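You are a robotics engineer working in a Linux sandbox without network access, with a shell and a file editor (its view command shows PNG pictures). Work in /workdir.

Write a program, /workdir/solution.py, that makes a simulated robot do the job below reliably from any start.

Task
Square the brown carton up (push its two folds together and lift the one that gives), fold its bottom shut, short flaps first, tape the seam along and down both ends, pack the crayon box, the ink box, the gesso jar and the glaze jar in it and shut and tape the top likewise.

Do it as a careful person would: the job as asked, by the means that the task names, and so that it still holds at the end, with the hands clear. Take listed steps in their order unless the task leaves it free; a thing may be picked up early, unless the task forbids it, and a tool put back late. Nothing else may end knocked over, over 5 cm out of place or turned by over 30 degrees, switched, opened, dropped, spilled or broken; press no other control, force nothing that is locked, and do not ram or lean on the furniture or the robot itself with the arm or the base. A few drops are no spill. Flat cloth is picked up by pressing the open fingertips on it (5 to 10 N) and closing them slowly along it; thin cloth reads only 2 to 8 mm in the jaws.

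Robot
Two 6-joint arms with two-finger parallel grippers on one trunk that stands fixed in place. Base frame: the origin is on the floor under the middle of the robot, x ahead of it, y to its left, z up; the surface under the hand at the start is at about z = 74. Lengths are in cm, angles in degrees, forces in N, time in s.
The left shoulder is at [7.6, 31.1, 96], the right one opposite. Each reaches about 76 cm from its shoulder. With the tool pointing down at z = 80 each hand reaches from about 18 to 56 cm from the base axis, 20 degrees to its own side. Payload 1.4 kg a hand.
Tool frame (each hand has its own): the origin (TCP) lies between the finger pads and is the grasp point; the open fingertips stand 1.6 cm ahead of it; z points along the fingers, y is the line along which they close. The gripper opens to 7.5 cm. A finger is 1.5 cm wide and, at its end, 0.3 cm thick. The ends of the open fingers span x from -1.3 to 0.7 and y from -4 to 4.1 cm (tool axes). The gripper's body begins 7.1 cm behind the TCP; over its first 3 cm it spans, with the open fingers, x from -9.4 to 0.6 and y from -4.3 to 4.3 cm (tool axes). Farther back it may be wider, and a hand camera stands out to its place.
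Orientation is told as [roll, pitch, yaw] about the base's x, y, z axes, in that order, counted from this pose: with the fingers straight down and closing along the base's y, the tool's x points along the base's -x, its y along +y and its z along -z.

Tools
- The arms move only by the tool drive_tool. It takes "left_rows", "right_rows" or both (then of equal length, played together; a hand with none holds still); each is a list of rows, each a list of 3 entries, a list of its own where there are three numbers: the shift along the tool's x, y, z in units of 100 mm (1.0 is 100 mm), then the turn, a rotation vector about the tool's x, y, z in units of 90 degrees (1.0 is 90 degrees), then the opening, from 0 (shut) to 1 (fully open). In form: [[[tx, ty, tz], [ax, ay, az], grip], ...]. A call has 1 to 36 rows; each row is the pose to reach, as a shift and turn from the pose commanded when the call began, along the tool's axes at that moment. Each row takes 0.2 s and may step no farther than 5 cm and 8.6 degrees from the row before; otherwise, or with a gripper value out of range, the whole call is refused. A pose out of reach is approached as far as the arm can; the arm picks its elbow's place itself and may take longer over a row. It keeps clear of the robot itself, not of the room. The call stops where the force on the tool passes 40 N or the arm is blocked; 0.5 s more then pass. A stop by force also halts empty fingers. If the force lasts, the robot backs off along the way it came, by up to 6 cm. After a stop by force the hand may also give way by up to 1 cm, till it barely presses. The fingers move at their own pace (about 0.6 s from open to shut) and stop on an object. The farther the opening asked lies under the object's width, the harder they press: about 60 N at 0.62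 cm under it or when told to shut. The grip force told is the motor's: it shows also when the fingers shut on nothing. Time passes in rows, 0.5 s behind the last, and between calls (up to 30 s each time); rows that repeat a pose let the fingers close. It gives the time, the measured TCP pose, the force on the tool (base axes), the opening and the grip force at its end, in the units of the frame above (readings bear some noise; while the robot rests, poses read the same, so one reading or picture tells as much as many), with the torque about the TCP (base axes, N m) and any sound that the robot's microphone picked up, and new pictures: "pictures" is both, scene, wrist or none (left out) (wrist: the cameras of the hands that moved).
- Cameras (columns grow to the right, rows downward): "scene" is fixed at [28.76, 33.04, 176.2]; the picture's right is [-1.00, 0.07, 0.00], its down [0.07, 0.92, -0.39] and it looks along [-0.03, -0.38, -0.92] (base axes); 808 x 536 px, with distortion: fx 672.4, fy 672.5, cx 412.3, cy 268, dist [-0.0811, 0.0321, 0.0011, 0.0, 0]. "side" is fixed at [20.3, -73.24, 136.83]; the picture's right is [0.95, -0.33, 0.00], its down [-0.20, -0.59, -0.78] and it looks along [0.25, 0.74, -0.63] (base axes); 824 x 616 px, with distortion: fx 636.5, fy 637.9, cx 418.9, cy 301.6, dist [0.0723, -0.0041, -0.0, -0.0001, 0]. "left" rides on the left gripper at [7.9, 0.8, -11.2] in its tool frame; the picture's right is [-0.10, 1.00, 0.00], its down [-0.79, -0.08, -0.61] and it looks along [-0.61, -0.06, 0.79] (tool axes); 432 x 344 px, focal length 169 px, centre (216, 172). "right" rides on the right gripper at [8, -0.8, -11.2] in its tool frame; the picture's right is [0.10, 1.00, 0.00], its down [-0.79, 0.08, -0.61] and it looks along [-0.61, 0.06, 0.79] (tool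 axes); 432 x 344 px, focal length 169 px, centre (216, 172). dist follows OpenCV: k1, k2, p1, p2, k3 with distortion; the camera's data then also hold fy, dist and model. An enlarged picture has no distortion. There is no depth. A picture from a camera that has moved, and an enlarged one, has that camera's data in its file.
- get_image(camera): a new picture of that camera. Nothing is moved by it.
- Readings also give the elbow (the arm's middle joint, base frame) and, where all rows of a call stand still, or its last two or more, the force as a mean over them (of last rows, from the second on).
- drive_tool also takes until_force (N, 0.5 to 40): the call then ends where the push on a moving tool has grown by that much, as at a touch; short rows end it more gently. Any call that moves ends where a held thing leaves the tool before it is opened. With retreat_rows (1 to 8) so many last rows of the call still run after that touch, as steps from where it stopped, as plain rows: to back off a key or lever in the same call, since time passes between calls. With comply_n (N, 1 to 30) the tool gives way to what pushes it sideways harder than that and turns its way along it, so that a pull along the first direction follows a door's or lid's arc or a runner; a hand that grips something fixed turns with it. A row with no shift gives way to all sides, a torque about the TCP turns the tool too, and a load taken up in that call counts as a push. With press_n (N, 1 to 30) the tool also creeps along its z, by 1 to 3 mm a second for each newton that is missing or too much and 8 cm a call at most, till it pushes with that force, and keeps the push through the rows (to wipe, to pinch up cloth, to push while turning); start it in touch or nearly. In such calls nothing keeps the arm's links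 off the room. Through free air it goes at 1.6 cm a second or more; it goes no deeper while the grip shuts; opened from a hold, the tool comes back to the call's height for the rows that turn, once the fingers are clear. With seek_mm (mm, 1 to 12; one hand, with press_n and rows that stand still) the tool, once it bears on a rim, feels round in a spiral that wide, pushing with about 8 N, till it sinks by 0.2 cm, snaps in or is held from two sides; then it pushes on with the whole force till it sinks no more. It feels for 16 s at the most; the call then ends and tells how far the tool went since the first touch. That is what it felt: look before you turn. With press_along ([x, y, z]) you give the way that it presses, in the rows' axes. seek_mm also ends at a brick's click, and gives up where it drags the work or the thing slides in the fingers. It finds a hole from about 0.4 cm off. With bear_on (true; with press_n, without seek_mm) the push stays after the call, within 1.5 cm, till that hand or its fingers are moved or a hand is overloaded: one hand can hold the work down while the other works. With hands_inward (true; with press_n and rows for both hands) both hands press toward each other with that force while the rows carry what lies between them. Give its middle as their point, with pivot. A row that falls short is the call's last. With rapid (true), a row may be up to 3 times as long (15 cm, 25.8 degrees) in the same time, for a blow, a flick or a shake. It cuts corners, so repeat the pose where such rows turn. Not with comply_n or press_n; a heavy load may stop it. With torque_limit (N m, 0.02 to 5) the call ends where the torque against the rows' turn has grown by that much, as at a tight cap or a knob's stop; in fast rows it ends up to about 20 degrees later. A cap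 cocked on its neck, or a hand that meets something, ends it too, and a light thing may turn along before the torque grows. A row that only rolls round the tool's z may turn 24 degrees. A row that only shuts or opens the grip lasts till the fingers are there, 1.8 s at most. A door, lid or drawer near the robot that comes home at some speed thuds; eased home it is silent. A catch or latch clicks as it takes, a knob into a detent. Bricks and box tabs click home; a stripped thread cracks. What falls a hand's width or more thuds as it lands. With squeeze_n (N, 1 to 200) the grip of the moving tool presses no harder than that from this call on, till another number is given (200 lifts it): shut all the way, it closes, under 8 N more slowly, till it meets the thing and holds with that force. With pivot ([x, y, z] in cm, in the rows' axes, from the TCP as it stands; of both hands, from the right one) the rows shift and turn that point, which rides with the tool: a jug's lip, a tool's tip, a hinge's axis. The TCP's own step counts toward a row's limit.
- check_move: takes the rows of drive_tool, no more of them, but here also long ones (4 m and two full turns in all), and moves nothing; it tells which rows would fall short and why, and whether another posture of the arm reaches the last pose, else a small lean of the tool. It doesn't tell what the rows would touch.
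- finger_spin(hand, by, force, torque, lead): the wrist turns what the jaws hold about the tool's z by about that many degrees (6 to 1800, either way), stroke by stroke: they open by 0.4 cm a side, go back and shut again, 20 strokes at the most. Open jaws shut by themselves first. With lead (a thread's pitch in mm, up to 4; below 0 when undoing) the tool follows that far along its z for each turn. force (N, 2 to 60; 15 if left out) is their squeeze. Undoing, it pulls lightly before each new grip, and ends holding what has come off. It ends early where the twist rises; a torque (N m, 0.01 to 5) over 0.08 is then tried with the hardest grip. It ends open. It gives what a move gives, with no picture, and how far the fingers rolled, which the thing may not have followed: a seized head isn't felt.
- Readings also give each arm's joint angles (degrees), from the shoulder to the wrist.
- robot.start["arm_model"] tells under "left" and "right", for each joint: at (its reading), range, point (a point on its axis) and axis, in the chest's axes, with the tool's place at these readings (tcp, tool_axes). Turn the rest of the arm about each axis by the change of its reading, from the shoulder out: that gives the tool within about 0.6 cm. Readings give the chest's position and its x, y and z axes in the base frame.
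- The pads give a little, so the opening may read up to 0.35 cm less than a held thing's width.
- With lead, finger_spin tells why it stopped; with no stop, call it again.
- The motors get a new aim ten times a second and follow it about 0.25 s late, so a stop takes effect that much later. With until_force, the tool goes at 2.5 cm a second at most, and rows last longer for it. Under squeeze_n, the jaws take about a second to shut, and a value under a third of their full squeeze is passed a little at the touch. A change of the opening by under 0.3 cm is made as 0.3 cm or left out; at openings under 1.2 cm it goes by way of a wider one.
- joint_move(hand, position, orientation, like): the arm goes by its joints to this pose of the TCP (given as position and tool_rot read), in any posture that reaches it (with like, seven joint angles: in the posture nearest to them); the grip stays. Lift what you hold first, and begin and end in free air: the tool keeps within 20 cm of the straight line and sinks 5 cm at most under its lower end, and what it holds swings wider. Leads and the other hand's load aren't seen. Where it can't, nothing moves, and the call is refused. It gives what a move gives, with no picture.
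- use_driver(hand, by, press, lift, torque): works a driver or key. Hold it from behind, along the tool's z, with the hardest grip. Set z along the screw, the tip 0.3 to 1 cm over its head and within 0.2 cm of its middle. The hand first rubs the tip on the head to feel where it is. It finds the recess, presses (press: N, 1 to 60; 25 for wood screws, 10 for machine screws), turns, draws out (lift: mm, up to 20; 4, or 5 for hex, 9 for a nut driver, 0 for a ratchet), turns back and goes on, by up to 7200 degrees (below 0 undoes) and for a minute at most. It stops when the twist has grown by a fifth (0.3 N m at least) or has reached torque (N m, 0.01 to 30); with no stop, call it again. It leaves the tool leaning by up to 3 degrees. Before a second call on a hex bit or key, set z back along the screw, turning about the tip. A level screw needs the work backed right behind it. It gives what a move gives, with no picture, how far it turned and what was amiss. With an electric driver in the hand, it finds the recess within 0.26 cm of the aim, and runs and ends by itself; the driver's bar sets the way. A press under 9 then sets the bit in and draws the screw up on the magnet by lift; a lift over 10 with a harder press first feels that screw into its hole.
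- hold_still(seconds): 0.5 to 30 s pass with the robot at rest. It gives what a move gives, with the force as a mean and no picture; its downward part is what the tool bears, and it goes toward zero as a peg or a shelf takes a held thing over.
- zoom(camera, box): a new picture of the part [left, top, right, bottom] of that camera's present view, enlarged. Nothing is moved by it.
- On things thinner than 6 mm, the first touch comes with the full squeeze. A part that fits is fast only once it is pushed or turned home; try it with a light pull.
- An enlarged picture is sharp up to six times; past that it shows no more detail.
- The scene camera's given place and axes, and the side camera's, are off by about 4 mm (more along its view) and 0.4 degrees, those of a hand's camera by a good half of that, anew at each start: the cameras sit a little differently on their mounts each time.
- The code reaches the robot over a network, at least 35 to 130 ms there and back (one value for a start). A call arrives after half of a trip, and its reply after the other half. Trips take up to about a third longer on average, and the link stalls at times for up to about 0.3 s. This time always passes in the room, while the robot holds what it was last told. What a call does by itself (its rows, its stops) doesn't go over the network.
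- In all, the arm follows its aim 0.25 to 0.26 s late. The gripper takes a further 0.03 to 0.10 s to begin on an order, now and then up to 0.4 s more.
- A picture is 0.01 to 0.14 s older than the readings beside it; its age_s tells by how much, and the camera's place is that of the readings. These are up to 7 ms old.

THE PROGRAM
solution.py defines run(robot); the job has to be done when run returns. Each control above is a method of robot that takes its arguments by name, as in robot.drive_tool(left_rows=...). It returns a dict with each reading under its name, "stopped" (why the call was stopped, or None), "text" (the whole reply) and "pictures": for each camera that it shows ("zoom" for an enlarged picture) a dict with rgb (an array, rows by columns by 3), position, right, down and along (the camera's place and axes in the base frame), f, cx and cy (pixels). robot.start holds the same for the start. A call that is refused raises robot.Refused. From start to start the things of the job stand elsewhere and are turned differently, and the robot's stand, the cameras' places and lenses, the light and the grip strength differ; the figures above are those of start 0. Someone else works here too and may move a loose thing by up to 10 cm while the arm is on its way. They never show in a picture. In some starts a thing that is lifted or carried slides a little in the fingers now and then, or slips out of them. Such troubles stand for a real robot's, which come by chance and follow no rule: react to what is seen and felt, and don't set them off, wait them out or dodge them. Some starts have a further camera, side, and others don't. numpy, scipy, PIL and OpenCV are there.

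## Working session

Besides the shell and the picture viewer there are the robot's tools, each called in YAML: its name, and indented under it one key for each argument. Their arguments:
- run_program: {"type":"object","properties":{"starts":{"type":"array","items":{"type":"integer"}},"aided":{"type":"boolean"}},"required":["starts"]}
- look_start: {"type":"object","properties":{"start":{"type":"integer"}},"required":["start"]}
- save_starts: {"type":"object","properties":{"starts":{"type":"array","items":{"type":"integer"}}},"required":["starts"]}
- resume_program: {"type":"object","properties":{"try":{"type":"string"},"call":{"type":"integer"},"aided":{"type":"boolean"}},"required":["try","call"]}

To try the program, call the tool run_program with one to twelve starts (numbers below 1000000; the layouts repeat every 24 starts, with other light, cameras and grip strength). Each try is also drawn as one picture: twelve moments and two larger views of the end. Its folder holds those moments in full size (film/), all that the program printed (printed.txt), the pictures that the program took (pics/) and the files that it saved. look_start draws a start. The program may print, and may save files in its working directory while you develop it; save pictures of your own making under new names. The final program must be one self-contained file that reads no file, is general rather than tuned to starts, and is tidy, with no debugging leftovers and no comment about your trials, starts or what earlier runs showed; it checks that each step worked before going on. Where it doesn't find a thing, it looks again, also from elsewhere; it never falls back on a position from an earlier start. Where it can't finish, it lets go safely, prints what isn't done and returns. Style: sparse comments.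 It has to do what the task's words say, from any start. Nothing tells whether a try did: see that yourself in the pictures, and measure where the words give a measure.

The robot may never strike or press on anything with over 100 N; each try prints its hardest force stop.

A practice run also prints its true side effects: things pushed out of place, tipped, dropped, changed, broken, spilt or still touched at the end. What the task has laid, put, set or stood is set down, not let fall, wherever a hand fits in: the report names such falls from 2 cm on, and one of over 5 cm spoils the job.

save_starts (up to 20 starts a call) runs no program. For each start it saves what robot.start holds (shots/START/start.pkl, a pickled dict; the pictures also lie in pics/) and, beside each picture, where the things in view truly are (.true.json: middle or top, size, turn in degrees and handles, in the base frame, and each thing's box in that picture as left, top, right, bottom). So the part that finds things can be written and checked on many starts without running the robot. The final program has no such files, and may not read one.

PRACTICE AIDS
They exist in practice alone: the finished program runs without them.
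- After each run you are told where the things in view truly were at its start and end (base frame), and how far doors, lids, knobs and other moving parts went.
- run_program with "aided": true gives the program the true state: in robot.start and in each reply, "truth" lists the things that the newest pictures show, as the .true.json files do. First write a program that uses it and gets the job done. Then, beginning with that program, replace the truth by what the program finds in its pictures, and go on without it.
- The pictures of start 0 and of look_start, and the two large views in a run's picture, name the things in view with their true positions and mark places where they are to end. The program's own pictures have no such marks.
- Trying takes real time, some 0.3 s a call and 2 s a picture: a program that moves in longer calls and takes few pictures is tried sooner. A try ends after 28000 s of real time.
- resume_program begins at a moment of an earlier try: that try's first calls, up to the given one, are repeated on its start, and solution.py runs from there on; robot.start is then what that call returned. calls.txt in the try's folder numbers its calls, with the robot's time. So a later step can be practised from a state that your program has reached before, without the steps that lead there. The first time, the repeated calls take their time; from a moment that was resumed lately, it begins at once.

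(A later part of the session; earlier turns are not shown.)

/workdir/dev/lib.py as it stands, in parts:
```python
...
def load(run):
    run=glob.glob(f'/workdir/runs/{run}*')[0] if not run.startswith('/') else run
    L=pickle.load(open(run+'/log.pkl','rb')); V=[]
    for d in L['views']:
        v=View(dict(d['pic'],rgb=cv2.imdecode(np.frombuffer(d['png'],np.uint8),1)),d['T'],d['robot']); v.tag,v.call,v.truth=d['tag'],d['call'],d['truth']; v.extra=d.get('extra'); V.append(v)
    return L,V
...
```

```bash
cd /workdir; cat tmp/v2.py; echo ------; cat dev/e4.py; echo ------; cat dev/extra.py
```

```text
exec(open('/workdir/dev/lib.py').read())
def lying(x):
    a=x[4]; K=level([x[0],x[1],x[3]+BOARD+WIDTH/2*sin(a)],x[2])@pose(R=rot(EY,90))
    return Shape(carton_parts(K,a,[0]*4,[0]*4))
ims=[]
for k in sys.argv[1:]:
    L,V=load(f'043_start{k}'); T=V[-1].truth; t0=time.time()
    mat,P=colour_plan(V,'mat',74)
    hull=cv2.convexHull(np.argwhere(ndimage.binary_opening(mat>0.6))[:,::-1].astype(np.int32)); on=cv2.fillConvexPoly(np.zeros(mat.shape,np.uint8),hull,1)
    def best(shape,n):
        return sorted(V,key=lambda v:-shape.compare(v,0.4)[2,0]*min(v.scale(shape.middle),9)*-unit(shape.middle-v.eye)[2])[:n]
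    def seed(name,z,size,mask=1):
        m=ndimage.uniform_filter(colour_plan(V,name,z)[0]*mask,size); return P.reshape(-1,2)[m.argmax()]
    x=np.r_[seed('card',75,(24,34),on),0,74,2]; vs=best(lying(x),5)
    x=sweep(lying,x,vs[:3],6,30,3); x=refine(lying,x,vs,[1,1,3,1,0]); w=T['left wall']; p=np.array(w['pivot'][:2]); u=unit(np.array(w['centre'][:2])-p)
    print(k,'carton',x[:2]-(p-3*u),'yaw %.1f z %.2f'%(x[2]-(bearing(u)-90),x[3]),np.array(lying(x).quality(vs)),'%.1fs'%(time.time()-t0)); z=x[3]
    ims.append(overlay(V[-1],[lying(x)]))
    for n,(size,col) in KIT.items():
        s=kit_solid(n); b=lambda x:Shape([(s,level([x[0],x[1],x[3]+size[2]/2],x[2]))]); t0=time.time()
        x=np.r_[seed(col,z+size[2],4,ndimage.binary_dilation(on,iterations=3)),0,z]; vs=best(b(x),5)
        x=sweep(b,x,vs,4,0 if 'jar' in n else 90,10); x=refine(b,x,vs,[1,1,0 if 'jar' in n else 10,1])
        print('  ',n,x[:2]-T[n]['centre'][:2],'yaw %.1f z %.2f'%(wrap(x[2]-T[n]['yaw'],180),x[3]),np.array(b(x).quality(vs)),'%.1fs'%(time.time()-t0))
    b=lambda x:Shape([(s,level([x[0],x[1],x[3]+GUN_RISE],x[2])@pose(-ROLL)) for s in GUN_SOLIDS]); t0=time.time()
    x=np.r_[seed('red',z+5.4,6,P[...,1]<-25),0,z]; vs=best(b(x),5); x=sweep(b,x,vs[:3],3,180,5); x=refine(b,x,vs,[1,1,4,1])
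    g=T.get('red tape gun'); G=level([x[0],x[1],0],x[2])@pose(-ROLL)
    print('   gun',g and (G[:2,3]-g['handles'][0][:2],round(x[2]-g['yaw'],1)),'z %.2f'%x[3],np.array(b(x).quality(vs)),'%.1fs'%(time.time()-t0))
    ims.append(overlay(vs[0],[b(x)]))
mont(ims,'/workdir/tmp/m.png',3,640)
------
def main(b):
    b.pic('scene')
    W0=t_flat(b); W1=level([42,-11.5+9,TABLE])
    pl,pr=20,25
    lead=dict(left=np.array([0.6,-0.3,1.6]),right=np.array([0.6,0.3,1.6]))
    dz=dict(left=0,right=0)
    def hand(s,W,p,lean=28):
        T=W@tip_pose([0,0,0],pl if s=='left' else pr,-lean if s=='left' else lean)
        return moved(T,at(W,p)-at(T,lead[s])+[0,0,dz[s]])
    f=dict(left=lambda h:hand('left',W0,[0,1.0,h+0.28]),right=lambda h:hand('right',W0,[0,-39,h+0.28]))
    b.grip=dict(left=0,right=0)
    b.play(left=b.swing('left',f['left'](10)),right=b.swing('right',f['right'](10)))
    b.play(left=b.route('left',[f['left'](1)]),right=b.route('right',[f['right'](1)]))
    b.play(**{s:b.route(s,[f[s](0.2),b.chain[s].pushing(f[s](-0.3),[0,0,-4],lead[s])],cm=0.4) for s in SIDES})
    for s in SIDES:
        dz[s]=at(b.tcp(s),lead[s])[2]-TABLE-0.28; print(s,dz[s],b.force(s))
    h=dict(left=0.42,right=0.92); y=dict(left=0,right=-38); sg=dict(left=1,right=-1)
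    P=lambda s,out:hand(s,W0,[0,y[s]+sg[s]*out,h[s]])
    b.play(**{s:[P(s,1.0)]*2 for s in SIDES})
    print([at(b.tcp(s),lead[s])-[0,0,dz[s]] for s in SIDES])
    b.play(**{s:b.route(s,[P(s,-0.8)],cm=0.3) for s in SIDES})
    E={s:at(inv(W0)@b.tcp(s),lead[s])-[0,0,dz[s]] for s in SIDES}; print(E,b.force('left'),b.force('right'))
    W0=moved(W0,W0[:3,1]*(E['left'][1]+E['right'][1]+38)/2)
    def poses(deg,W,gain=1.0,cap=14,out=0,sink=0):
        a=np.radians(deg)
        C=np.array([0,-22-(16-sink)*np.cos(a),0.35+(16-sink)*np.sin(a)]); A=np.array([0,0,0.35])
        d=unit(A-C); tau=min(12+deg,70); F=gain*min(cap,tau/(22*16*np.sin(a)/np.linalg.norm(A-C)))
        rl=np.interp(deg,[70,105],[28,42])
        L=hand('left',W,[0,out+np.interp(deg,[10,90],[0,0.3]),0.6*np.sin(np.radians(rl))+0.15],rl)
        R=hand('right',W,C+[0,-out,0])
        d=W[:3,:3]@d; e=W[:3,1]
        fl=-e*F*(d@e)
        if deg>100:
            s=np.interp(deg,[100,125],[0,1]); d=unit(d*(1-s)+s*np.array([0,0.3,-1])); t=W[:3,:3]@[0,np.sin(a),np.cos(a)]
            F=gain*tau/16/(d@t)
        return b.chain['left'].pushing(L,fl,lead['left']),b.chain['right'].pushing(R,F*d,lead['right'])
    def rep(tag):
        t=b.truth; print(len(b.log)-1,tag,'|',t['left wall']['now'],t['brown carton']['centre'],t['brown carton']['tilt'],t['brown carton']['yaw'],b.force('left'),b.force('right'),at(b.tcp('left'),lead['left']),at(b.tcp('right'),lead['right']))
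    def run(P,tag,**kw):
        P=P+P[-1:]*1; b.play(left=[p[0] for p in P],right=[p[1] for p in P],**kw); rep(tag)
    def to(P,n):
        return [(blend(b.cmd['left'],P[0],s),blend(b.cmd['right'],P[1],s)) for s in np.linspace(0,1,n+1)[1:]]
    run(to(poses(2,W0,cap=4),5),'4N'); run(to(poses(2,W0,cap=10),5),'10N')
    run([poses(a,W0,cap=10+a) for a in np.linspace(2,10,8)],10)
    if b.truth['left wall']['now']<5: b.pic('side'); return
    sk=lambda a:np.interp(a,[20,60],[0,0.4])
    run([poses(a,W0,sink=sk(a)) for a in np.linspace(10,45,14)],45)
    run([poses(45,moved(blend(W0,W1,np.clip(s,0,1)),[0,0,0.6*min(1,(s+0.2)*5,(1.2-s)*5)]),sink=sk(45)) for s in np.linspace(-0.2,1.2,15)],'shift')
    run([poses(a,W1,sink=sk(a)) for a in np.linspace(45,75,12)],75)
    run([poses(a,W1,sink=sk(a)) for a in np.linspace(75,105,12)],105,pictures='scene')
    b.move('left',moved(b.cmd['left'],[-2,5,3]),moved(b.cmd['left'],[-10,18,14])); rep('away')
    a0=105
    for a1 in (120,135,150,135,120,105,90,75):
        P=[poses(a,W1,gain=1 if a1>a0 else np.interp(a,[90,150],[0,0.8]),sink=0.4)[1] for a in np.linspace(a0,a1,8)]; b.play(right=P+P[-1:],pictures='scene' if a1==150 else 'none'); rep(a1); a0=a1
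    b.move('right',moved(b.cmd['right'],[-2,-5,6])); rep('free'); b.pic('scene'); b.pic('side')
------
ROLLER = np.array([23.4, -3.35, 0.2])


def gun_pose(p, heading, lean):
    """The gun with its roller's middle at p, travelling along the heading; lean > 0 lets the roller trail."""
    d = rot(EZ, heading) @ EX
    c, s = np.cos(np.radians(lean)), np.sin(np.radians(lean))
    gx, gy = -c * EZ - s * d, -c * d + s * EZ
    R = np.column_stack([gx, gy, np.cross(gx, gy)])
    return pose(np.asarray(p, float) - R @ ROLLER, R)


TABLE = 74.0


def level(p, yaw=0.0):
    return pose(p, rot(EZ, yaw))


def tip_pose(p, pitch=0.0, roll=0.0, yaw=0.0, along=1.6):
    """The tool with the point `along` its fingers at p; rolled about the frame's x after pitching."""
    R = rot(EZ, yaw) @ rot(EX, roll) @ rot(EY, -pitch) @ DOWN
    return pose(np.asarray(p, float) - along * R[:, 2], R)


def t_flat(b):
    c = b.truth['brown carton']
    yaw = c['yaw'] + 90
    return level(np.r_[c['centre'][:2], TABLE] + rot(EZ, yaw) @ [0, 11, 0], yaw)


LONG, WIDE, HIGH, FLAP = 11.35, 8.35, 5.05, 8.05
SIGN = dict(left=1.0, right=-1.0)


def t_carton(b):
    """Carton frame from the truth: y along the long walls (left), z from bottom to top."""
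    T = b.truth
    c = lambda n: np.array(T[n]['centre'], float)
    walls = [n for n in ('left wall', 'right wall', 'back wall') if n in T]
    z = -np.array(T[walls[0]]['axis'], float)
    y = c('left wall') - c('right wall')
    p = (c('left wall') + c('right wall')) / 2
    z = unit(z); y = unit(y - z * (y @ z))
    return pose(p, np.column_stack([np.cross(y, z), y, z]))


def tip_over(b, K0, goal, pinch, ends, pitches, lean=40, F=6):
    """Turns the carton by a quarter about its long axis; `ends` is its extent along its z."""
    corners = np.array([[x, 0, z] for x in (-WIDE, WIDE) for z in ends])
    yaw0 = np.degrees(np.arctan2(-K0[0, 1], K0[1, 1]))
    R0 = rot(EZ, -yaw0) @ K0[:3, :3]
    R0 = rot(EY, 90 * round(np.degrees(np.arctan2(R0[0, 2], R0[2, 2])) / 90))
    def hands(s, out=0.0, F=F, lift=0.0):
        yaw = yaw0 * (1 - s)
        R = rot(EZ, yaw) @ rot(EY, 90 * s) @ R0
        K = pose(np.r_[K0[:2, 3] * (1 - s) + np.array(goal) * s, TABLE - (corners @ R.T)[:, 2].min() + lift], R)
        P = {}
        for h, sg in SIGN.items():
            T = tool([0, 0, 0], yaw, pitches[0] * (1 - s) + pitches[1] * s, -sg * lean) @ pose(R=rot(EZ, sg * 12))
            lead = np.array([0.6, -sg * 0.3, 1.6])
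            T = moved(T, at(K, [pinch[0], sg * (LONG + out), pinch[1]]) - at(T, lead))
            P[h] = b.chain[h].pushing(T, -sg * F * K[:3, 1], lead)
        return P
    def go(*Ps, cm=2.5, **kw):
        rows = {h: [] for h in SIDES}; A = dict(b.cmd)
        for P in Ps:
            n = max(len(b.line(A[h], P[h], cm)) for h in SIDES)
            for h in SIDES: rows[h] += [blend(A[h], P[h], (i + 1) / n) for i in range(n)]
            A = P
        b.play(**rows, **kw)
        K = t_carton(b); print(b.base + len(b.log) - 1, K[:3, 3], 'z', K[:3, 2], 'y', K[:3, 1], b.force('left'), b.force('right'))
    b.grip = dict(left=0, right=0)
    P = hands(0, 4, 0, 14)
    b.play(**{h: b.swing(h, P[h]) for h in SIDES})
    go(hands(0, 3, 0))
    go(hands(0, 0, 0), hands(0), cm=0.6, pictures='scene')
    go(*[hands(s, lift=min(0.7, s * 7)) for s in np.linspace(0, 0.5, 9)[1:]], cm=1.5)
    b.pic('side')
    go(*[hands(s, lift=0.7) for s in np.linspace(0.5, 1, 9)[1:]], cm=1.5, pictures='scene')
    go(hands(1, lift=-0.2), cm=0.4)
    go(hands(1, 0, 0), hands(1, 3, 0), cm=0.8)
    go(hands(1, 5, 0, 5), pictures='scene')
    b.folds()


def both(b, *Ps, cm=2.5, **kw):
    rows = {h: [] for h in Ps[0]}; A = dict(b.cmd)
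    for P in Ps:
        n = max(len(b.line(A[h], P[h], cm)) for h in P)
        for h in P: rows[h] += [blend(A[h], P[h], (i + 1) / n) for i in range(n)]
        A = P
    return b.play(**rows, **kw)


def t_stand(b):
    """Level frame at the middle of the standing carton's upper rim."""
    K = t_carton(b)
    return level(K[:3, 3] + [0, 0, HIGH], np.degrees(np.arctan2(-K[0, 1], K[1, 1])))


def t_gun(b):
    g = b.truth['red tape gun']
    return g


def flap_pinch(W, side, a, out=0, r=5.5, dip=10):
    """side -1: the near long flap, +1: the far one; taken at its left end."""
    F = W @ pose([side * 8.0, 0, 0], rot(EY, -side * a))
    T = F @ pose([0, 0, 0], rot(EX, dip) @ axes(-EY, -EZ))
    return moved(T, at(F, [0, 9.0 + out, r]) - at(T, [0, 0, 1.6]))


H2 = pose([3.5, 0, -0.7], axes([np.sin(0.436), 0, -np.cos(0.436)], EX))


def gun_cmd(b, p, heading, lean, F=(0, 0, 0)):
    T = gun_pose(p, heading, lean) @ H2
    q = b.chain['right'].ik(T)
    if b.chain['right'].margin(q) < 3: print('MARGIN', np.round(q))
    return b.chain['right'].loaded(T, (np.array([0, 0, 4.8]), at(inv(H2), [10, 1.5, 0])), (np.array(F, float), at(inv(H2), ROLLER)))


CAMS = dict(left=([7.9, 0.8, -11.2], [-0.61, -0.06, 0.79]), right=([8.0, -0.8, -11.2], [-0.61, 0.06, 0.79]))


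def zoom_at(b, cam, p, size):
    v = View(b.pic(cam)); u = v.pixels(p); r = size * v.K[0, 0] / np.linalg.norm(np.asarray(p) - v.p)
    h, w = v.rgb.shape[:2]
    return b.zoom(cam, [max(0, u[0] - r * 1.25), max(0, u[1] - r), min(w, u[0] + r * 1.25), min(h, u[1] + r)])


def t_stand(b):
    c = b.truth['inside']
    return level(np.r_[c['top'][:2], 92.15 if c['top'][2] > 88 else 84.5], wrap(2 * (c['yaw'] + 90)) / 2)


def cam_pose(s):
    p, z = CAMS[s]
    x = [-0.10, 1.0, 0] if s == 'left' else [0.10, 1.0, 0]
    return pose(p, axes(z, np.array(x)))
```

```bash
cd /workdir; ls runs | tr '\n' ' '; echo; cat dev/e7.py; echo ------; sed -n '/^def main/,$p' runs/021*/solution.py | head -90; echo -----; sed -n '/^def main/,$p' runs/035*/solution.py | head -90
```

```text
003_start0 004_start3 005_start15 006_start15 007_start15 008_start15 009_start15 010_start15 011_start15 012_start15 013_start15 014_start15 015_start15 016_start15 017_start15 018_start15 019_start15 020_start15 021_start15 022_start15 023_start15 024_start15 025_start15 026_start15 027_start15 028_start15 029_start15 030_start15 031_start15 032_start15 033_start15 034_start15 035_start15 036_start11 036_start4 037_start15 038_start15 039_start15 040_start15 041_start15 042_start16 042_start4 042_start8 043_start24 043_start25 043_start26 043_start27 043_start28 043_start29 043_start30 043_start31 043_start32 043_start33 043_start34 043_start35 
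def main(b):
    b.pic('scene')
    W=t_stand(b); print(W[:3,3])
    def tipat(T,p,lead=(0,0,1.6)):
        T=W@T; return moved(T,at(W,p)-at(T,lead))
    pinch=lambda a,out=0: flap_pinch(W,-1,a,out)
    both(b,{h:moved(b.cmd[h],[0,sg*6,4]) for h,sg in SIGN.items()})
    b.move('left',moved(b.cmd['left'],[0,10,2]))
    b.grip['left']=0.5
    b.go('left',pinch(0,8)); b.move('left',pinch(0),cm=1.5)
    b.jaws('left',0,2,squeeze_n=40)
    H=lambda z:tipat(tool([0,0,0],0,15),[0.3-(z+1)*0.2,0,z],lead=[0.6,0,1.6])
    b.grip['right']=1
    b.go('right',H(8)); b.move('right',H(3.5)); b.move('right',H(-1.2),cm=0.7); b.folds()
    b.move('left',*[pinch(a) for a in np.linspace(0,47,9)[1:]],cm=0.7)
    b.move('right',H(8)); b.go('right',tool([38,-30,100],0,30))
    b.move('left',*[pinch(a) for a in np.linspace(47,78,6)[1:]],cm=0.7); b.wait(3); b.folds()
    b.move('left',*[pinch(a) for a in np.linspace(78,45,6)[1:]],cm=0.7); b.jaws('left',0.3,2); b.move('left',pinch(45,6),pictures='scene'); b.folds()
    W=t_stand(b)
    pinch=lambda a,out=0: flap_pinch(W,1,a,out,dip=20)
    for a in (0,45,78): print(b.chain['left'].ik(pinch(a)))
    b.grip['left']=0.5
    b.move('left',pinch(0,6)); b.move('left',pinch(0),cm=1.5); b.jaws('left',0,2); b.folds()
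    b.move('left',*[pinch(a) for a in np.linspace(0,78,14)[1:]],cm=0.7); b.wait(3); b.show('far'); b.folds()
    b.move('left',*[pinch(a) for a in np.linspace(78,45,6)[1:]],cm=0.7); b.jaws('left',0.3,2); b.move('left',pinch(45,6),pictures='scene'); b.folds()
    # the gun
    G=pose([37,-42.7,76.9]); H=tool([3.5,0,-0.5],pitch=20)
    b.grip['right']=0.7
    b.go('right',moved(G@H,[0,0,10])); b.move('right',G@H,cm=1.5,pictures='wrist'); b.jaws('right',0,2,squeeze_n=200); b.show('gun',['right']); print(t_gun(b))
    G2=pose([37,-42,76.9],rot(EZ,42))
    b.move('right',moved(G@H,[0,0,0.6]),moved(G2@H,[0,0,0.6]),G2@H,cm=1,deg=4); b.jaws('right',0.7,2); b.move('right',moved(G2@H,[0,0,10]),pictures='both'); print(t_gun(b))
    H2=pose([3.5,0,-0.7],axes([np.sin(0.436),0,-np.cos(0.436)],EX))
    print(b.chain['right'].ik(G2@H2))
    b.go('right',moved(G2@H2,[0,0,10])); b.move('right',G2@H2,cm=1.5,pictures='both'); b.jaws('right',0,2); b.show('gun',['right']); print(t_gun(b))
    b.move('right',moved(G2@H2,[0,0,2]),cm=0.4); b.move('right',moved(G2@H2,[0,0,12]),cm=1.5,pictures='both'); b.show('gun',['right']); print(t_gun(b))
------
def main(b):
    b.pic('scene'); b.pic('side')
    K=t_carton(b)
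    tip_over(b,K,[41,-8],[0,-4.2],[-13.1,13.1],(62,-5),F=7)
    W=t_stand(b); print(W[:3,3])
    def P(a,r=6.3,off=0.35,F=0):
        out={}
        for h,sg in SIGN.items():
            c,s=np.cos(np.radians(a)),np.sin(np.radians(a))
            p=[1,sg*(11-r*s+off*c),-0.35+r*c+off*s]
            T=W@tool([0,0,0],0,30,-sg*np.interp(a,[0,135],[30,15]))
            out[h]=b.chain[h].pushing(moved(T,at(W,p)-at(T,[0.6*s,0,1.6])),F*W[:3,:3]@[0,-sg*c,-s])
        return out
    both(b,P(0,off=3)); b.show(); 
    a0=0
    for a1 in (30,0,60,0,90,30,135,60):
        up=a1>a0
        both(b,*[P(a,F=up*min(3,a*0.04)) for a in np.linspace(a0,a1,int(abs(a1-a0)/10)+1)],cm=1.5,pictures='scene' if a1 in(90,135) else 'none'); b.show(f'{a1}'); b.folds(); a0=a1
        if a1==135: b.pic('side')
    both(b,{h:moved(b.cmd[h],[-8,sg*10,6]) for h,sg in SIGN.items()},pictures='scene'); b.pic('side'); b.folds()


def run(robot):
    np.set_printoptions(suppress=True, precision=2, linewidth=200)
    from numpy import array
    b = Bot(robot)
    b.base = 25
    b.log[0].update(base=25, parent='runs/019_start15')
    init = {'cmd': {'left': [[-0.9409763245604439, 0.014044751258794402, 0.3381808711012449, 32.05301373772331], [-0.2259493844359118, 0.7178530491268983, -0.6585088272242426, 16.451425552105697], [-0.2520127621565042, -0.696052975585403, -0.6723093208404565, 90.24185768908444], [0.0, 0.0, 0.0, 1.0]], 'right': [[-0.90630778703665, -1.2977744402766526e-17, 0.4226182617406994, 39.86759545343687], [0.19840725580126278, 0.8829475928589271, 0.42548573314511856, -34.60228290796995], [-0.37314977690217443, 0.46947156278589103, -0.8002222789533112, 96.79651676615207], [0.0, 0.0, 0.0, 1.0]]}, 'grip': {'left': 0, 'right': 0}, 'mem': {}}
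    if init:
        b.cmd = {s: np.array(T) for s, T in init['cmd'].items()}
        b.grip = init['grip']
        b.mem = init['mem']
    try:
        main(b)
    finally:
        b.save()
-----
def main(b):
    b.pic('scene')
    W=t_stand(b); W1=level([43,-12,92.15],25)
    b.grip['left']=0.4
    b.move('left',moved(b.cmd['left'],[0,2,0]),flap_pinch(W,-1,38,7)); b.move('left',flap_pinch(W,-1,38),cm=1.5); b.jaws('left',0,2,squeeze_n=40)
    b.move('right',moved(b.cmd['right'],[-3,-6,16]),cm=2)
    b.move('left',*[flap_pinch(blend(W,W1,s),-1,38) for s in np.linspace(0,1,8)],cm=1.5); b.jaws('left',0.3,2); b.move('left',flap_pinch(W1,-1,38,6),pictures='scene')
    W=t_stand(b); yaw=np.degrees(np.arctan2(W[1,0],W[0,0])); print(W[:3,3],yaw); b.folds()
    def hold(y,z,F=0,pitch=55):
        T=W@tool([0,0,0],-90,pitch); lead=[0.6,0,1.6]
        return b.chain['left'].pushing(moved(T,at(W,[0,y,z])-at(T,lead)),[0,0,-F],lead)
    b.grip['left']=1
    b.move('left',moved(b.cmd['left'],[0,3,7])); b.go('left',hold(5,8)); b.move('left',hold(5,3,4),hold(5,0.4,18),cm=1); b.show('held',['left']); b.folds()
    def G(y,z,lean=0,F=(0,0,0),x=-0.3): return gun_cmd(b,at(W,[x,y,z]),90+yaw,lean,W[:3,:3]@F)
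    def rep(tag):
        G=inv(W)@b.tcp('right')@inv(H2); r=at(G,ROLLER); c=b.truth['brown carton']
        print(b.base+len(b.log)-1,tag,r,'lean %.0f'%np.degrees(np.arctan2(-G[1,0],-G[2,0])),'F',b.force('right')@W[:3,:3],b.now.get('heard',''),c['centre'],c['yaw'],c['tilt'])
        return 'snap' in str(b.now.get('heard',''))
    b.play(right=b.swing('right',G(-20,0),cm=2,deg=4))
    b.move('right',G(-15,-5),cm=1.5); rep('near')
    b.move('right',G(-11,-5),cm=0.5); rep('touch')
    b.move('right',G(-11,2.3),G(-9.5,2.3),G(-9.5,1.5,0,[0,0,-5]),cm=0.6); rep('over')
    b.move('right',G(-3,1.5,0,[0,0.5,-5]),cm=0.8,pictures='scene'); rep('mid'); b.zoom('left',[120,60,330,230])
    T=b.tcp('left'); b.move('left',moved(T,[0,0,1]),moved(T,[-2,6,5]),cm=1.5)
    b.go('left',tool([25,55,100],20,20))
    b.move('right',G(4,1.5,30,[0,0.5,-5]),G(9.5,1.5,55,[0,0.5,-4]),cm=0.8,deg=3); rep('top')
    b.now_side=b.pic('side')
    def zm(cam='side'):
        u=View(b.now_side).pixels(at(W,[0,11,-2])); b.zoom(cam,[u[0]-100,u[1]-80,u[0]+100,u[1]+80])
    for y,z in ((11,1.4),(12.2,0.8),(12.3,-0.5),(12.1,-2),(11.9,-3.5),(11.7,-5)):
        b.move('right',G(y,z,55),cm=0.4); s=rep((y,z))
        if s: break
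    zm()
    for y,z,l in ((12.2,-6,50),(12.7,-7,45),(13.2,-7.5,38),(13.5,-8,30),(14,-8,20)):
        if s: break
        b.move('right',G(y,z,l),cm=0.4,deg=2); s=rep((y,z,l))
    b.move('right',G(17,z,l),G(17,6,20),G(-10,8,0),G(-25,8,0),cm=2,deg=5); zm()
    zoom_at(b,'scene',at(W,[0,0,0]),14)


def run(robot):
    np.set_printoptions(suppress=True, precision=2, linewidth=200)
    from numpy import array
    b = Bot(robot)
    b.base = 101
    b.log[0].update(base=101, parent='runs/027_start15')
    init = {'cmd': {'left': [[0.6582505795281782, 0.7069940679027856, 0.2585837630267775, 45.72870895420215], [0.3538291448864453, 0.01262489406969256, -0.9352248650878866, 8.467366228274047], [-0.6644630243886746, 0.7071067811865474, -0.24184476264797522, 96.42603891676276], [0.0, 0.0, 0.0, 1.0]], 'right': [[0.6736222734403732, 0.6691306063588586, 0.31384273826050246, 39.60100688917088], [0.6065322193348174, -0.7431448254773947, 0.2825852708032649, -39.658042877743995], [0.42231706055261936, 4.012224157153616e-18, -0.9064481785332219, 88.2], [0.0, 0.0, 0.0, 1.0]]}, 'grip': {'left': 0.3, 'right': 0}, 'mem': {}}
    if init:
        b.cmd = {s: np.array(T) for s, T in init['cmd'].items()}
        b.grip = init['grip']
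        b.mem = init['mem']
    try:
        main(b)
    finally:
        b.save()
```

```bash
cd /workdir; ls runs/035_start15 runs/041_start15 runs/021_start15; cat dev/e10.py | head -60; python3 - <<'E'
import json
for t in json.load(open('/workdir/start0/pics/000_scene.true.json')) if False else []: print(t)
E
ls start0/pics shots/0 shots/0/pics; cat shots/0/pics/*scene.true.json | head -c 3500
```

```text
runs/021_start15:
calls.txt
film
film.png
log.pkl
pics
printed.txt
solution.py

runs/035_start15:
calls.txt
film
film.png
log.pkl
pics
printed.txt
solution.py

runs/041_start15:
calls.txt
film
film.png
log.pkl
pics
printed.txt
solution.py
def main(b):
    global H2
    b.pic('scene')
    def regauge():
        global H2
        G=b.tcp('right')@inv(H2); g=b.truth['red tape gun']; c=at(inv(G),g['centre']); h=at(inv(G),g['handles'][0]); d=c-h
        p=np.degrees(np.arctan2(d[2],d[0])); print('gauge',h,p)
        if abs(p)>1.5: H2=inv(pose([h[0],0,h[2]],rot(EY,-p)))@H2
    regauge()
    W=t_stand(b); yaw=np.degrees(np.arctan2(W[1,0],W[0,0])); print(W[:3,3],yaw); b.folds()
    def G(y,z,lean=0,F=(0,0,0),x=-0.3): return gun_cmd(b,at(W,[x,y,z]),90+yaw,lean,W[:3,:3]@F)
    def rep(tag):
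        G=inv(W)@b.tcp('right')@inv(H2); r=at(G,ROLLER); c=b.truth['brown carton']
        print(b.base+len(b.log)-1,tag,r,'lean %.0f'%np.degrees(np.arctan2(-G[1,0],-G[2,0])),'F',b.force('right')@W[:3,:3],b.now.get('heard',''),c['centre'],c['yaw'],c['tilt'])
        return 'snap' in str(b.now.get('heard',''))
    b.move('right',G(-15,-5),cm=1.5); rep('near'); regauge()
    b.move('right',G(-11,-5),cm=0.5); rep('touch')
    b.move('right',G(-11,2.3),G(-9.5,2.3),G(-9.5,1.5,0,[0,0,-5]),cm=0.6); rep('over')
    b.move('right',G(-3,1.5,0,[0,0.5,-5]),cm=0.8,pictures='scene'); rep('mid'); b.zoom('left',[120,60,330,230])
    T=b.tcp('left'); b.move('left',moved(T,[0,0,1]),moved(T,[-2,6,5]),cm=1.5)
    b.go('left',tool([25,55,100],20,20))
    b.move('right',G(4,1.5,30,[0,0.5,-5]),G(9.5,1.5,52,[0,0.5,-4]),cm=0.8,deg=3); rep('top')
    zoom_at(b,'side',at(W,[0,3,0]),14)
    for y,z in ((11,1.6),(12,1.5),(13,1.2),(13.5,0.5),(13.3,-0.5),(12.8,-1.2),(12.2,-2),(11.7,-3),(11.3,-4),(11.0,-5)):
        b.move('right',G(y,z,52),cm=0.4); s=rep((y,z))
        if s: break
    zoom_at(b,'side',at(W,[0,3,0]),14)
shots/0:
pics
start.pkl

shots/0/pics:
000_left.json
000_left.png
000_left.true.json
000_right.json
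000_right.png
000_right.true.json
000_scene.json
000_scene.png
000_scene.true.json
000_side.json
000_side.png
000_side.true.json

start0/pics:
000_left.json
000_left.png
000_right.json
000_right.png
000_scene.json
000_scene.png
000_side.json
000_side.png
{"time_s": 0.0, "things": [{"name": "brown carton", "centre": [36.8, -9.0, 74.2], "size": [22.0, 10.1, 0.4], "yaw": -101.0, "tilt": 0, "foot_top_z": [74.0, 74.3], "box": [303, 246, 381, 347]}, {"name": "crayon box", "centre": [38.8, 12.9, 75.2], "size": [10.5, 5.0, 2.4], "yaw": -56.0, "tilt": 0, "foot_top_z": [74.0, 76.4], "box": [303, 373, 371, 451]}, {"name": "brown carton inside", "top": [32.4, -8.2, 82.3], "size": [20.8, 14.8], "yaw": -101.0}, {"name": "ink box", "centre": [49.2, 12.9, 75.8], "size": [9.5, 4.5, 3.6], "yaw": -81.0, "tilt": 0, "foot_top_z": [74.0, 77.6], "box": [246, 379, 289, 452]}, {"name": "gesso jar", "centre": [27.9, 9.6, 76.0], "size": [5.0, 5.0, 4.0], "yaw": -103.0, "tilt": 0, "foot_top_z": [74.0, 78.0], "box": [391, 364, 424, 401]}, {"name": "glaze jar", "centre": [28.5, 17.4, 76.0], "size": [5.0, 5.0, 4.0], "yaw": -85.0, "tilt": 0, "foot_top_z": [74.0, 78.0], "box": [390, 417, 424, 455]}, {"name": "brown carton left bottom flap", "centre": [28.7, -4.4, 74.8], "handles": [[25.1, -6.3, 74.9]], "moves": "turns", "axis": [-0.18, -0.98, 0.03], "pivot": [32.7, -5.2, 74.8], "now": 0.0, "shut_open": [90.0, 0.0], "box": [365, 253, 427, 349]}, {"name": "brown carton front bottom flap", "centre": [27.8, -7.3, 74.2], "handles": [[25.3, -3.2, 74.2]], "moves": "turns", "axis": [0.18, 0.98, 0.0], "pivot": [31.8, -8.0, 74.2], "now": 0.0, "shut_open": [90.0, 0.0], "box": [368, 230, 433, 350]}, {"name": "brown carton left wall", "centre": [37.3, -6.0, 74.8], "moves": "turns", "axis": [-0.98, 0.18, 0.0], "pivot":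 [35.9, -13.9, 74.9], "now": 2.0, "shut_open": [90.0, 0.0], "box": [305, 245, 379, 345]}, {"name": "brown carton back bottom flap", "centre": [24.9, -23.0, 75.1], "handles": [[21.0, -25.9, 75.1]], "moves": "turns", "axis": [-0.18, -0.98, 0.0], "pivot": [28.9, -23.8, 75.1], "now": 0.0, "shut_open": [90.0, 0.0], "box": [381, 141, 441, 255]}, {"name": "brown carton back wall", "centre": [33.8, -24.7, 75.1], "moves": "turns", "axis": [-0.98, 0.18, 0.0], "pivot": [31.8, -35.5, 74.9], "now": 178.0, "shut_open": [90.0, 0.0], "box": [319, 135, 398, 252]}, {"name": "brown carton left top flap", "centre": [45.9, -7.6, 74.8], "handles": [[49.1, -8.2, 74.8]], "moves": "turns", "axis": [0.18, 0.98, -0.03], "pivot": [41.9, -6.9, 74.8], "now": 0.0, "shut_open": [90.0, 0.0], "box": [256, 242, 322, 337]}, {"name": "brown carton front top flap", "centre": [45.8, -10.7, 74.2], "handles": [[48.9, -11.3, 74.2]], "moves": "turns", "axis": [-0.18, -0.98, 0.0], "pivot": [41.8, -9.9, 74.2], "now": 0.0, "shut_open": [90.0, 0.0], "box": [254, 239, 320, 337]}, {"name": "brown carton right bottom flap", "centre": [24.7, -26.0, 74.5], "handles": [[22.0, -22.9, 74.4]], "moves": "turns", "axis": [0.18, 0.98, -0.03], "pivot": [28.7, -26.8, 74.5], "now": -0.0, "shut_open": [90.0, 0.0]}, {"name": "brown carton right wall", "centre": [33.3, -27.7, 74.5], "moves": "turns", "axis": [-0.98, 0.18, 0.0], "pivot": [34.8, -19.8, 74.3], "now": 2.0, "shut_open": [90.0, 0.0]}, {"name": "brown carton back top flap", "centre": [42.8, -26.4, 75.1], "handles": [[46.0, -27.0, 75.1]], "moves": "turns", "axis": [0.18, 0.98, 0.0], "pivot": [38.8, -25.6, 75.1], "now": 0.0, "shut_open": [90.0, 0.0], "box": [272, 186, 321, 243]}]}
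```

View /workdir/start0/pics/000_side.png

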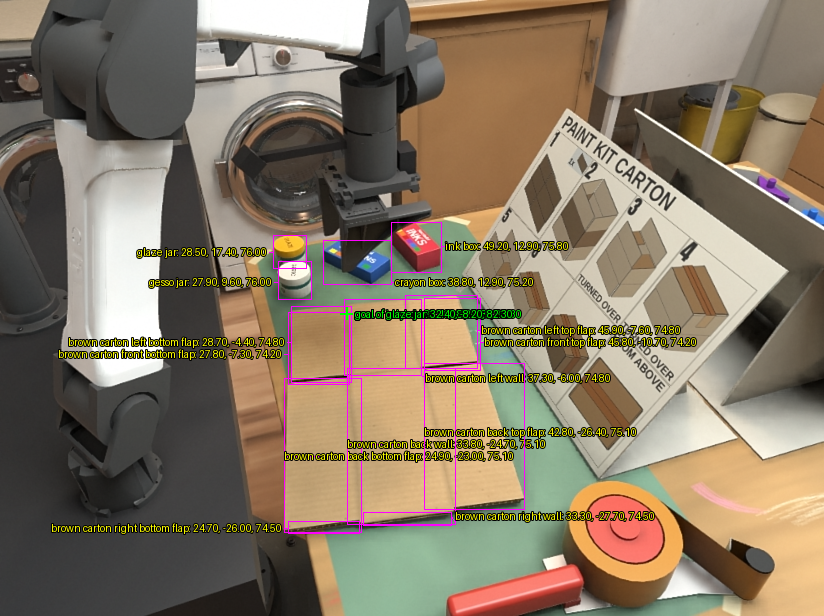

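View /workdir/runs/041_start15/film.png

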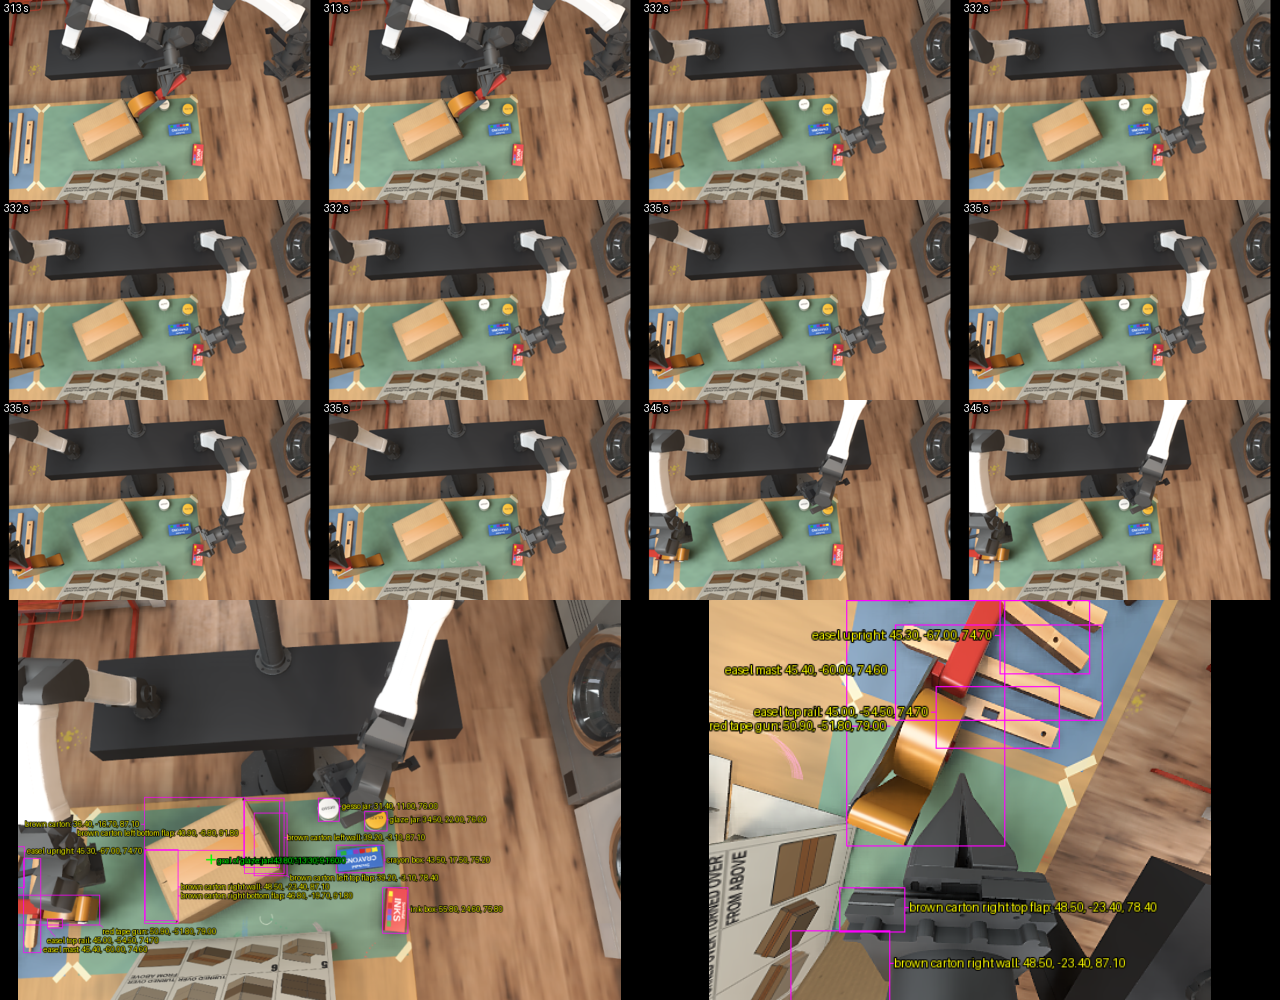

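```bash
cd /workdir; sed -n '/^def main/,/^def run/p' runs/041*/solution.py | head -50; cat runs/041*/printed.txt | cut -c1-220 | head -40; cat dev/e11.py | head -60
```

```text
def main(b):
    b.pic('scene')
    W=t_stand(b)
    b.move('right',moved(b.cmd['right'],[-4,-4,8]))
    T=pose([46,-42,92],rot(EZ,-75))@H2; print(b.chain['right'].ik(T))
    b.go('right',T); zoom_at(b,'right',at(W,[0,-11,-3]),9)
    b.move('left',moved(b.cmd['left'],[0,4,10])); b.go('left',tool([33,15,90],-65,30)); zoom_at(b,'left',at(W,[0,11,-3]),9)


def run(robot):
STOPPED 156 stopped in row 4 (right hand): the held thing left the tool; the commanded  []
[  -7.11   25.08   97.41   47.55  113.03 -114.14]
def main(b):
    b.pic('scene')
    W=t_stand(b); yaw=np.degrees(np.arctan2(W[1,0],W[0,0])); print(W[:3,3],yaw); b.folds()
    def G(y,z,lean=0,F=(0,0,0),x=-0.3): return gun_cmd(b,at(W,[x,y,z]),90+yaw,lean,W[:3,:3]@F)
    def rep(tag):
        G=inv(W)@b.tcp('right')@inv(H2); r=at(G,ROLLER); c=b.truth['brown carton']
        print(b.base+len(b.log)-1,tag,r,'lean %.0f'%np.degrees(np.arctan2(-G[1,0],-G[2,0])),'F',b.force('right')@W[:3,:3],b.now.get('heard',''),c['centre'],c['yaw'],c['tilt'])
        return 'snap' in str(b.now.get('heard',''))
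    rep('start')
    print(b.chain['left'].ik(tool([52,22,84],-70,70,0))); b.go('left',tool([45,40,92],-40,50,0)); b.go('left',tool([52,22,84],-70,70,0)); b.pic('left')
    for y,z,l in ((13.2,-5.3,50),(14,-5.6,45),(14.6,-6,40),(15.2,-6.3,35),(15.8,-6.5,30),(16.4,-6.5,25),(17,-6.5,20),(17.6,-6.5,15),(18.2,-6.5,10)):
        b.move('right',G(y,z,l),cm=0.4,deg=2); s=rep((y,z,l))
        if l==45: zoom_at(b,'left',at(W,[0,11,-2]),7)
        if s: break
    zoom_at(b,'left',at(W,[0,11,-2]),7)
    b.move('right',G(y+2,z,l),G(y+2,6,20),G(-10,8,0),G(-25,8,0),cm=2,deg=5); rep('away')
    zoom_at(b,'side',at(W,[0,3,0]),14); zoom_at(b,'scene',at(W,[0,0,0]),14)
    b.move('right',G(-25,-8,0),cm=2,deg=5,pictures='wrist')
```

```bash
cd /workdir; cat > tmp/q1.py <<'E'
import json,glob,numpy as np
np.set_printoptions(suppress=True,precision=1,linewidth=200)
names=set()
for k in range(24):
    T={}
    for f in glob.glob(f'/workdir/shots/{k}/pics/*.true.json'):
        for t in json.load(open(f))['things']: T[t['name'].replace('brown carton ','')]=t
    names|=set(T)
    lf=[t for n,t in T.items() if 'leaflet' in n or 'sheet' in n or 'instruction' in n]
    w=T.get('left wall'); g=T.get('red tape gun')
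    print(k,T['brown carton']['centre'][:2],T['brown carton']['yaw'],w and w['now'],[(t['centre'],t['size'],t['yaw']) for t in lf], g and (g['handles'][0][:2],g['yaw']))
print(sorted(n for n in names if 'flap' not in n and 'wall' not in n))
E
python3 tmp/q1.py; cat tmp/mont.py
```

```text
0 [36.8, -9.0] -101.0 2.0 [] None
import sys
from PIL import Image, ImageDraw
def mont(files, out, cols=3, w=640, labels=None):
    ims=[Image.open(f).convert('RGB') if isinstance(f,str) else f for f in files]
    h=max(int(im.height*w/im.width) for im in ims)
    rows=(len(ims)+cols-1)//cols
    M=Image.new('RGB',(cols*w,rows*h))
    for i,im in enumerate(ims):
        im=im.resize((w,int(im.height*w/im.width)),Image.LANCZOS)
        d=ImageDraw.Draw(im); d.rectangle([0,0,150,12],fill=(0,0,0)); d.text((2,0),labels[i] if labels else str(i),fill=(255,255,0))
        M.paste(im,((i%cols)*w,(i//cols)*h))
    M.save(out)
if __name__=='__main__':
    out=sys.argv[1]; cols=int(sys.argv[2]); w=int(sys.argv[3]); fs=sys.argv[4:]
    mont(fs,out,cols,w,[f[-24:] for f in fs])Traceback (most recent call last):
  File "/workdir/tmp/q1.py", line 11, in <module>
    print(k,T['brown carton']['centre'][:2],T['brown carton']['yaw'],w and w['now'],[(t['centre'],t['size'],t['yaw']) for t in lf], g and (g['handles'][0][:2],g['yaw']))
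            ~^^^^^^^^^^^^^^^^
KeyError: 'brown carton'
```

```bash
cd /workdir; cat tmp/lay.py | head -40; sed -i "s/print(k,T\['brown carton'\]\['centre'\]\[:2\],T\['brown carton'\]\['yaw'\],/c=T.get('brown carton'); print(k,c and (c['centre'][:2],c['yaw']),/" tmp/q1.py; python3 tmp/q1.py
```

```text
import json,glob,numpy as np
for k in range(24):
    T={}
    for f in glob.glob(f'shots/{k}/pics/*.true.json'):
        for t in json.load(open(f))['things']: T[t['name']]=t
    s=f"{k:2d} "
    s+=str(T['leaflet']['centre'][:2]) if 'leaflet' in T else '   --   '
    w=T.get('brown carton left wall'); 
    if w: 
        a=w['axis']; p=np.array(w['pivot'][:2]); c=np.array(w['centre'][:2]); u=(c-p)/np.linalg.norm(c-p)
        s+=f" cart{np.round(p-3*u,0)} {np.degrees(np.arctan2(u[1],u[0]))-90:4.0f} "
    for n in ('crayon box','ink box','gesso jar','glaze jar'):
        t=T.get(n); s+=f" {n[:3]}({t['centre'][0]:3.0f},{t['centre'][1]:3.0f}"+(f",{t['yaw']:4.0f})" if 'box' in n else ')') if t else ' --'
    g=T.get('red tape gun')
    if g: s+=f" gun{np.round(np.array(g['handles'][0][:2]),0)} {g['yaw']}"
    print(s)
0 ([36.8, -9.0], -101.0) 2.0 [] None
1 None 2.0 [] None
2 None 2.0 [] None
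3 ([49.0, -3.5], -90.0) 2.0 [([74.1, -11.5, 87.3], [42.0, 19.3, 26.5], -90.0)] ([42.0, -42.7], 0.0)
4 ([51.3, -4.3], -87.0) 2.0 [] None
5 ([44.8, -12.9], -94.0) 2.0 [([68.4, -16.4, 87.3], [42.0, 19.3, 26.5], -91.0)] ([36.1, -50.7], -1.0)
6 None 2.0 [] None
7 None 2.0 [] None
8 ([54.0, -18.5], -90.0) 2.0 [] None
9 ([51.0, -7.7], -92.0) 2.0 [] ([42.5, -44.1], 2.0)
10 None 2.0 [] None
11 ([42.0, -15.6], -70.0) 2.0 [] None
12 ([41.3, -13.8], -82.0) 2.0 [([69.1, -21.5, 87.3], [42.0, 19.3, 26.5], -90.0)] None
13 None 2.0 [] None
14 None 2.0 [] None
15 ([44.0, -3.5], -90.0) 2.0 [([69.1, -11.5, 87.3], [42.0, 19.3, 26.5], -90.0)] None
16 ([47.9, -2.8], -106.0) 2.0 [] None
17 None 2.0 [] None
18 ([47.2, -5.3], -73.0) 2.0 [] None
19 ([42.1, -18.9], -69.0) 2.0 [] None
20 None 2.0 [] None
21 ([49.9, -16.7], -81.0) 2.0 [] None
22 None 2.0 [] None
23 ([50.1, -13.7], -92.0) 2.0 [] None
['brown carton', 'crayon box', 'gesso jar', 'glaze jar', 'ink box', 'inside', 'leaflet', 'red tape gun']
```

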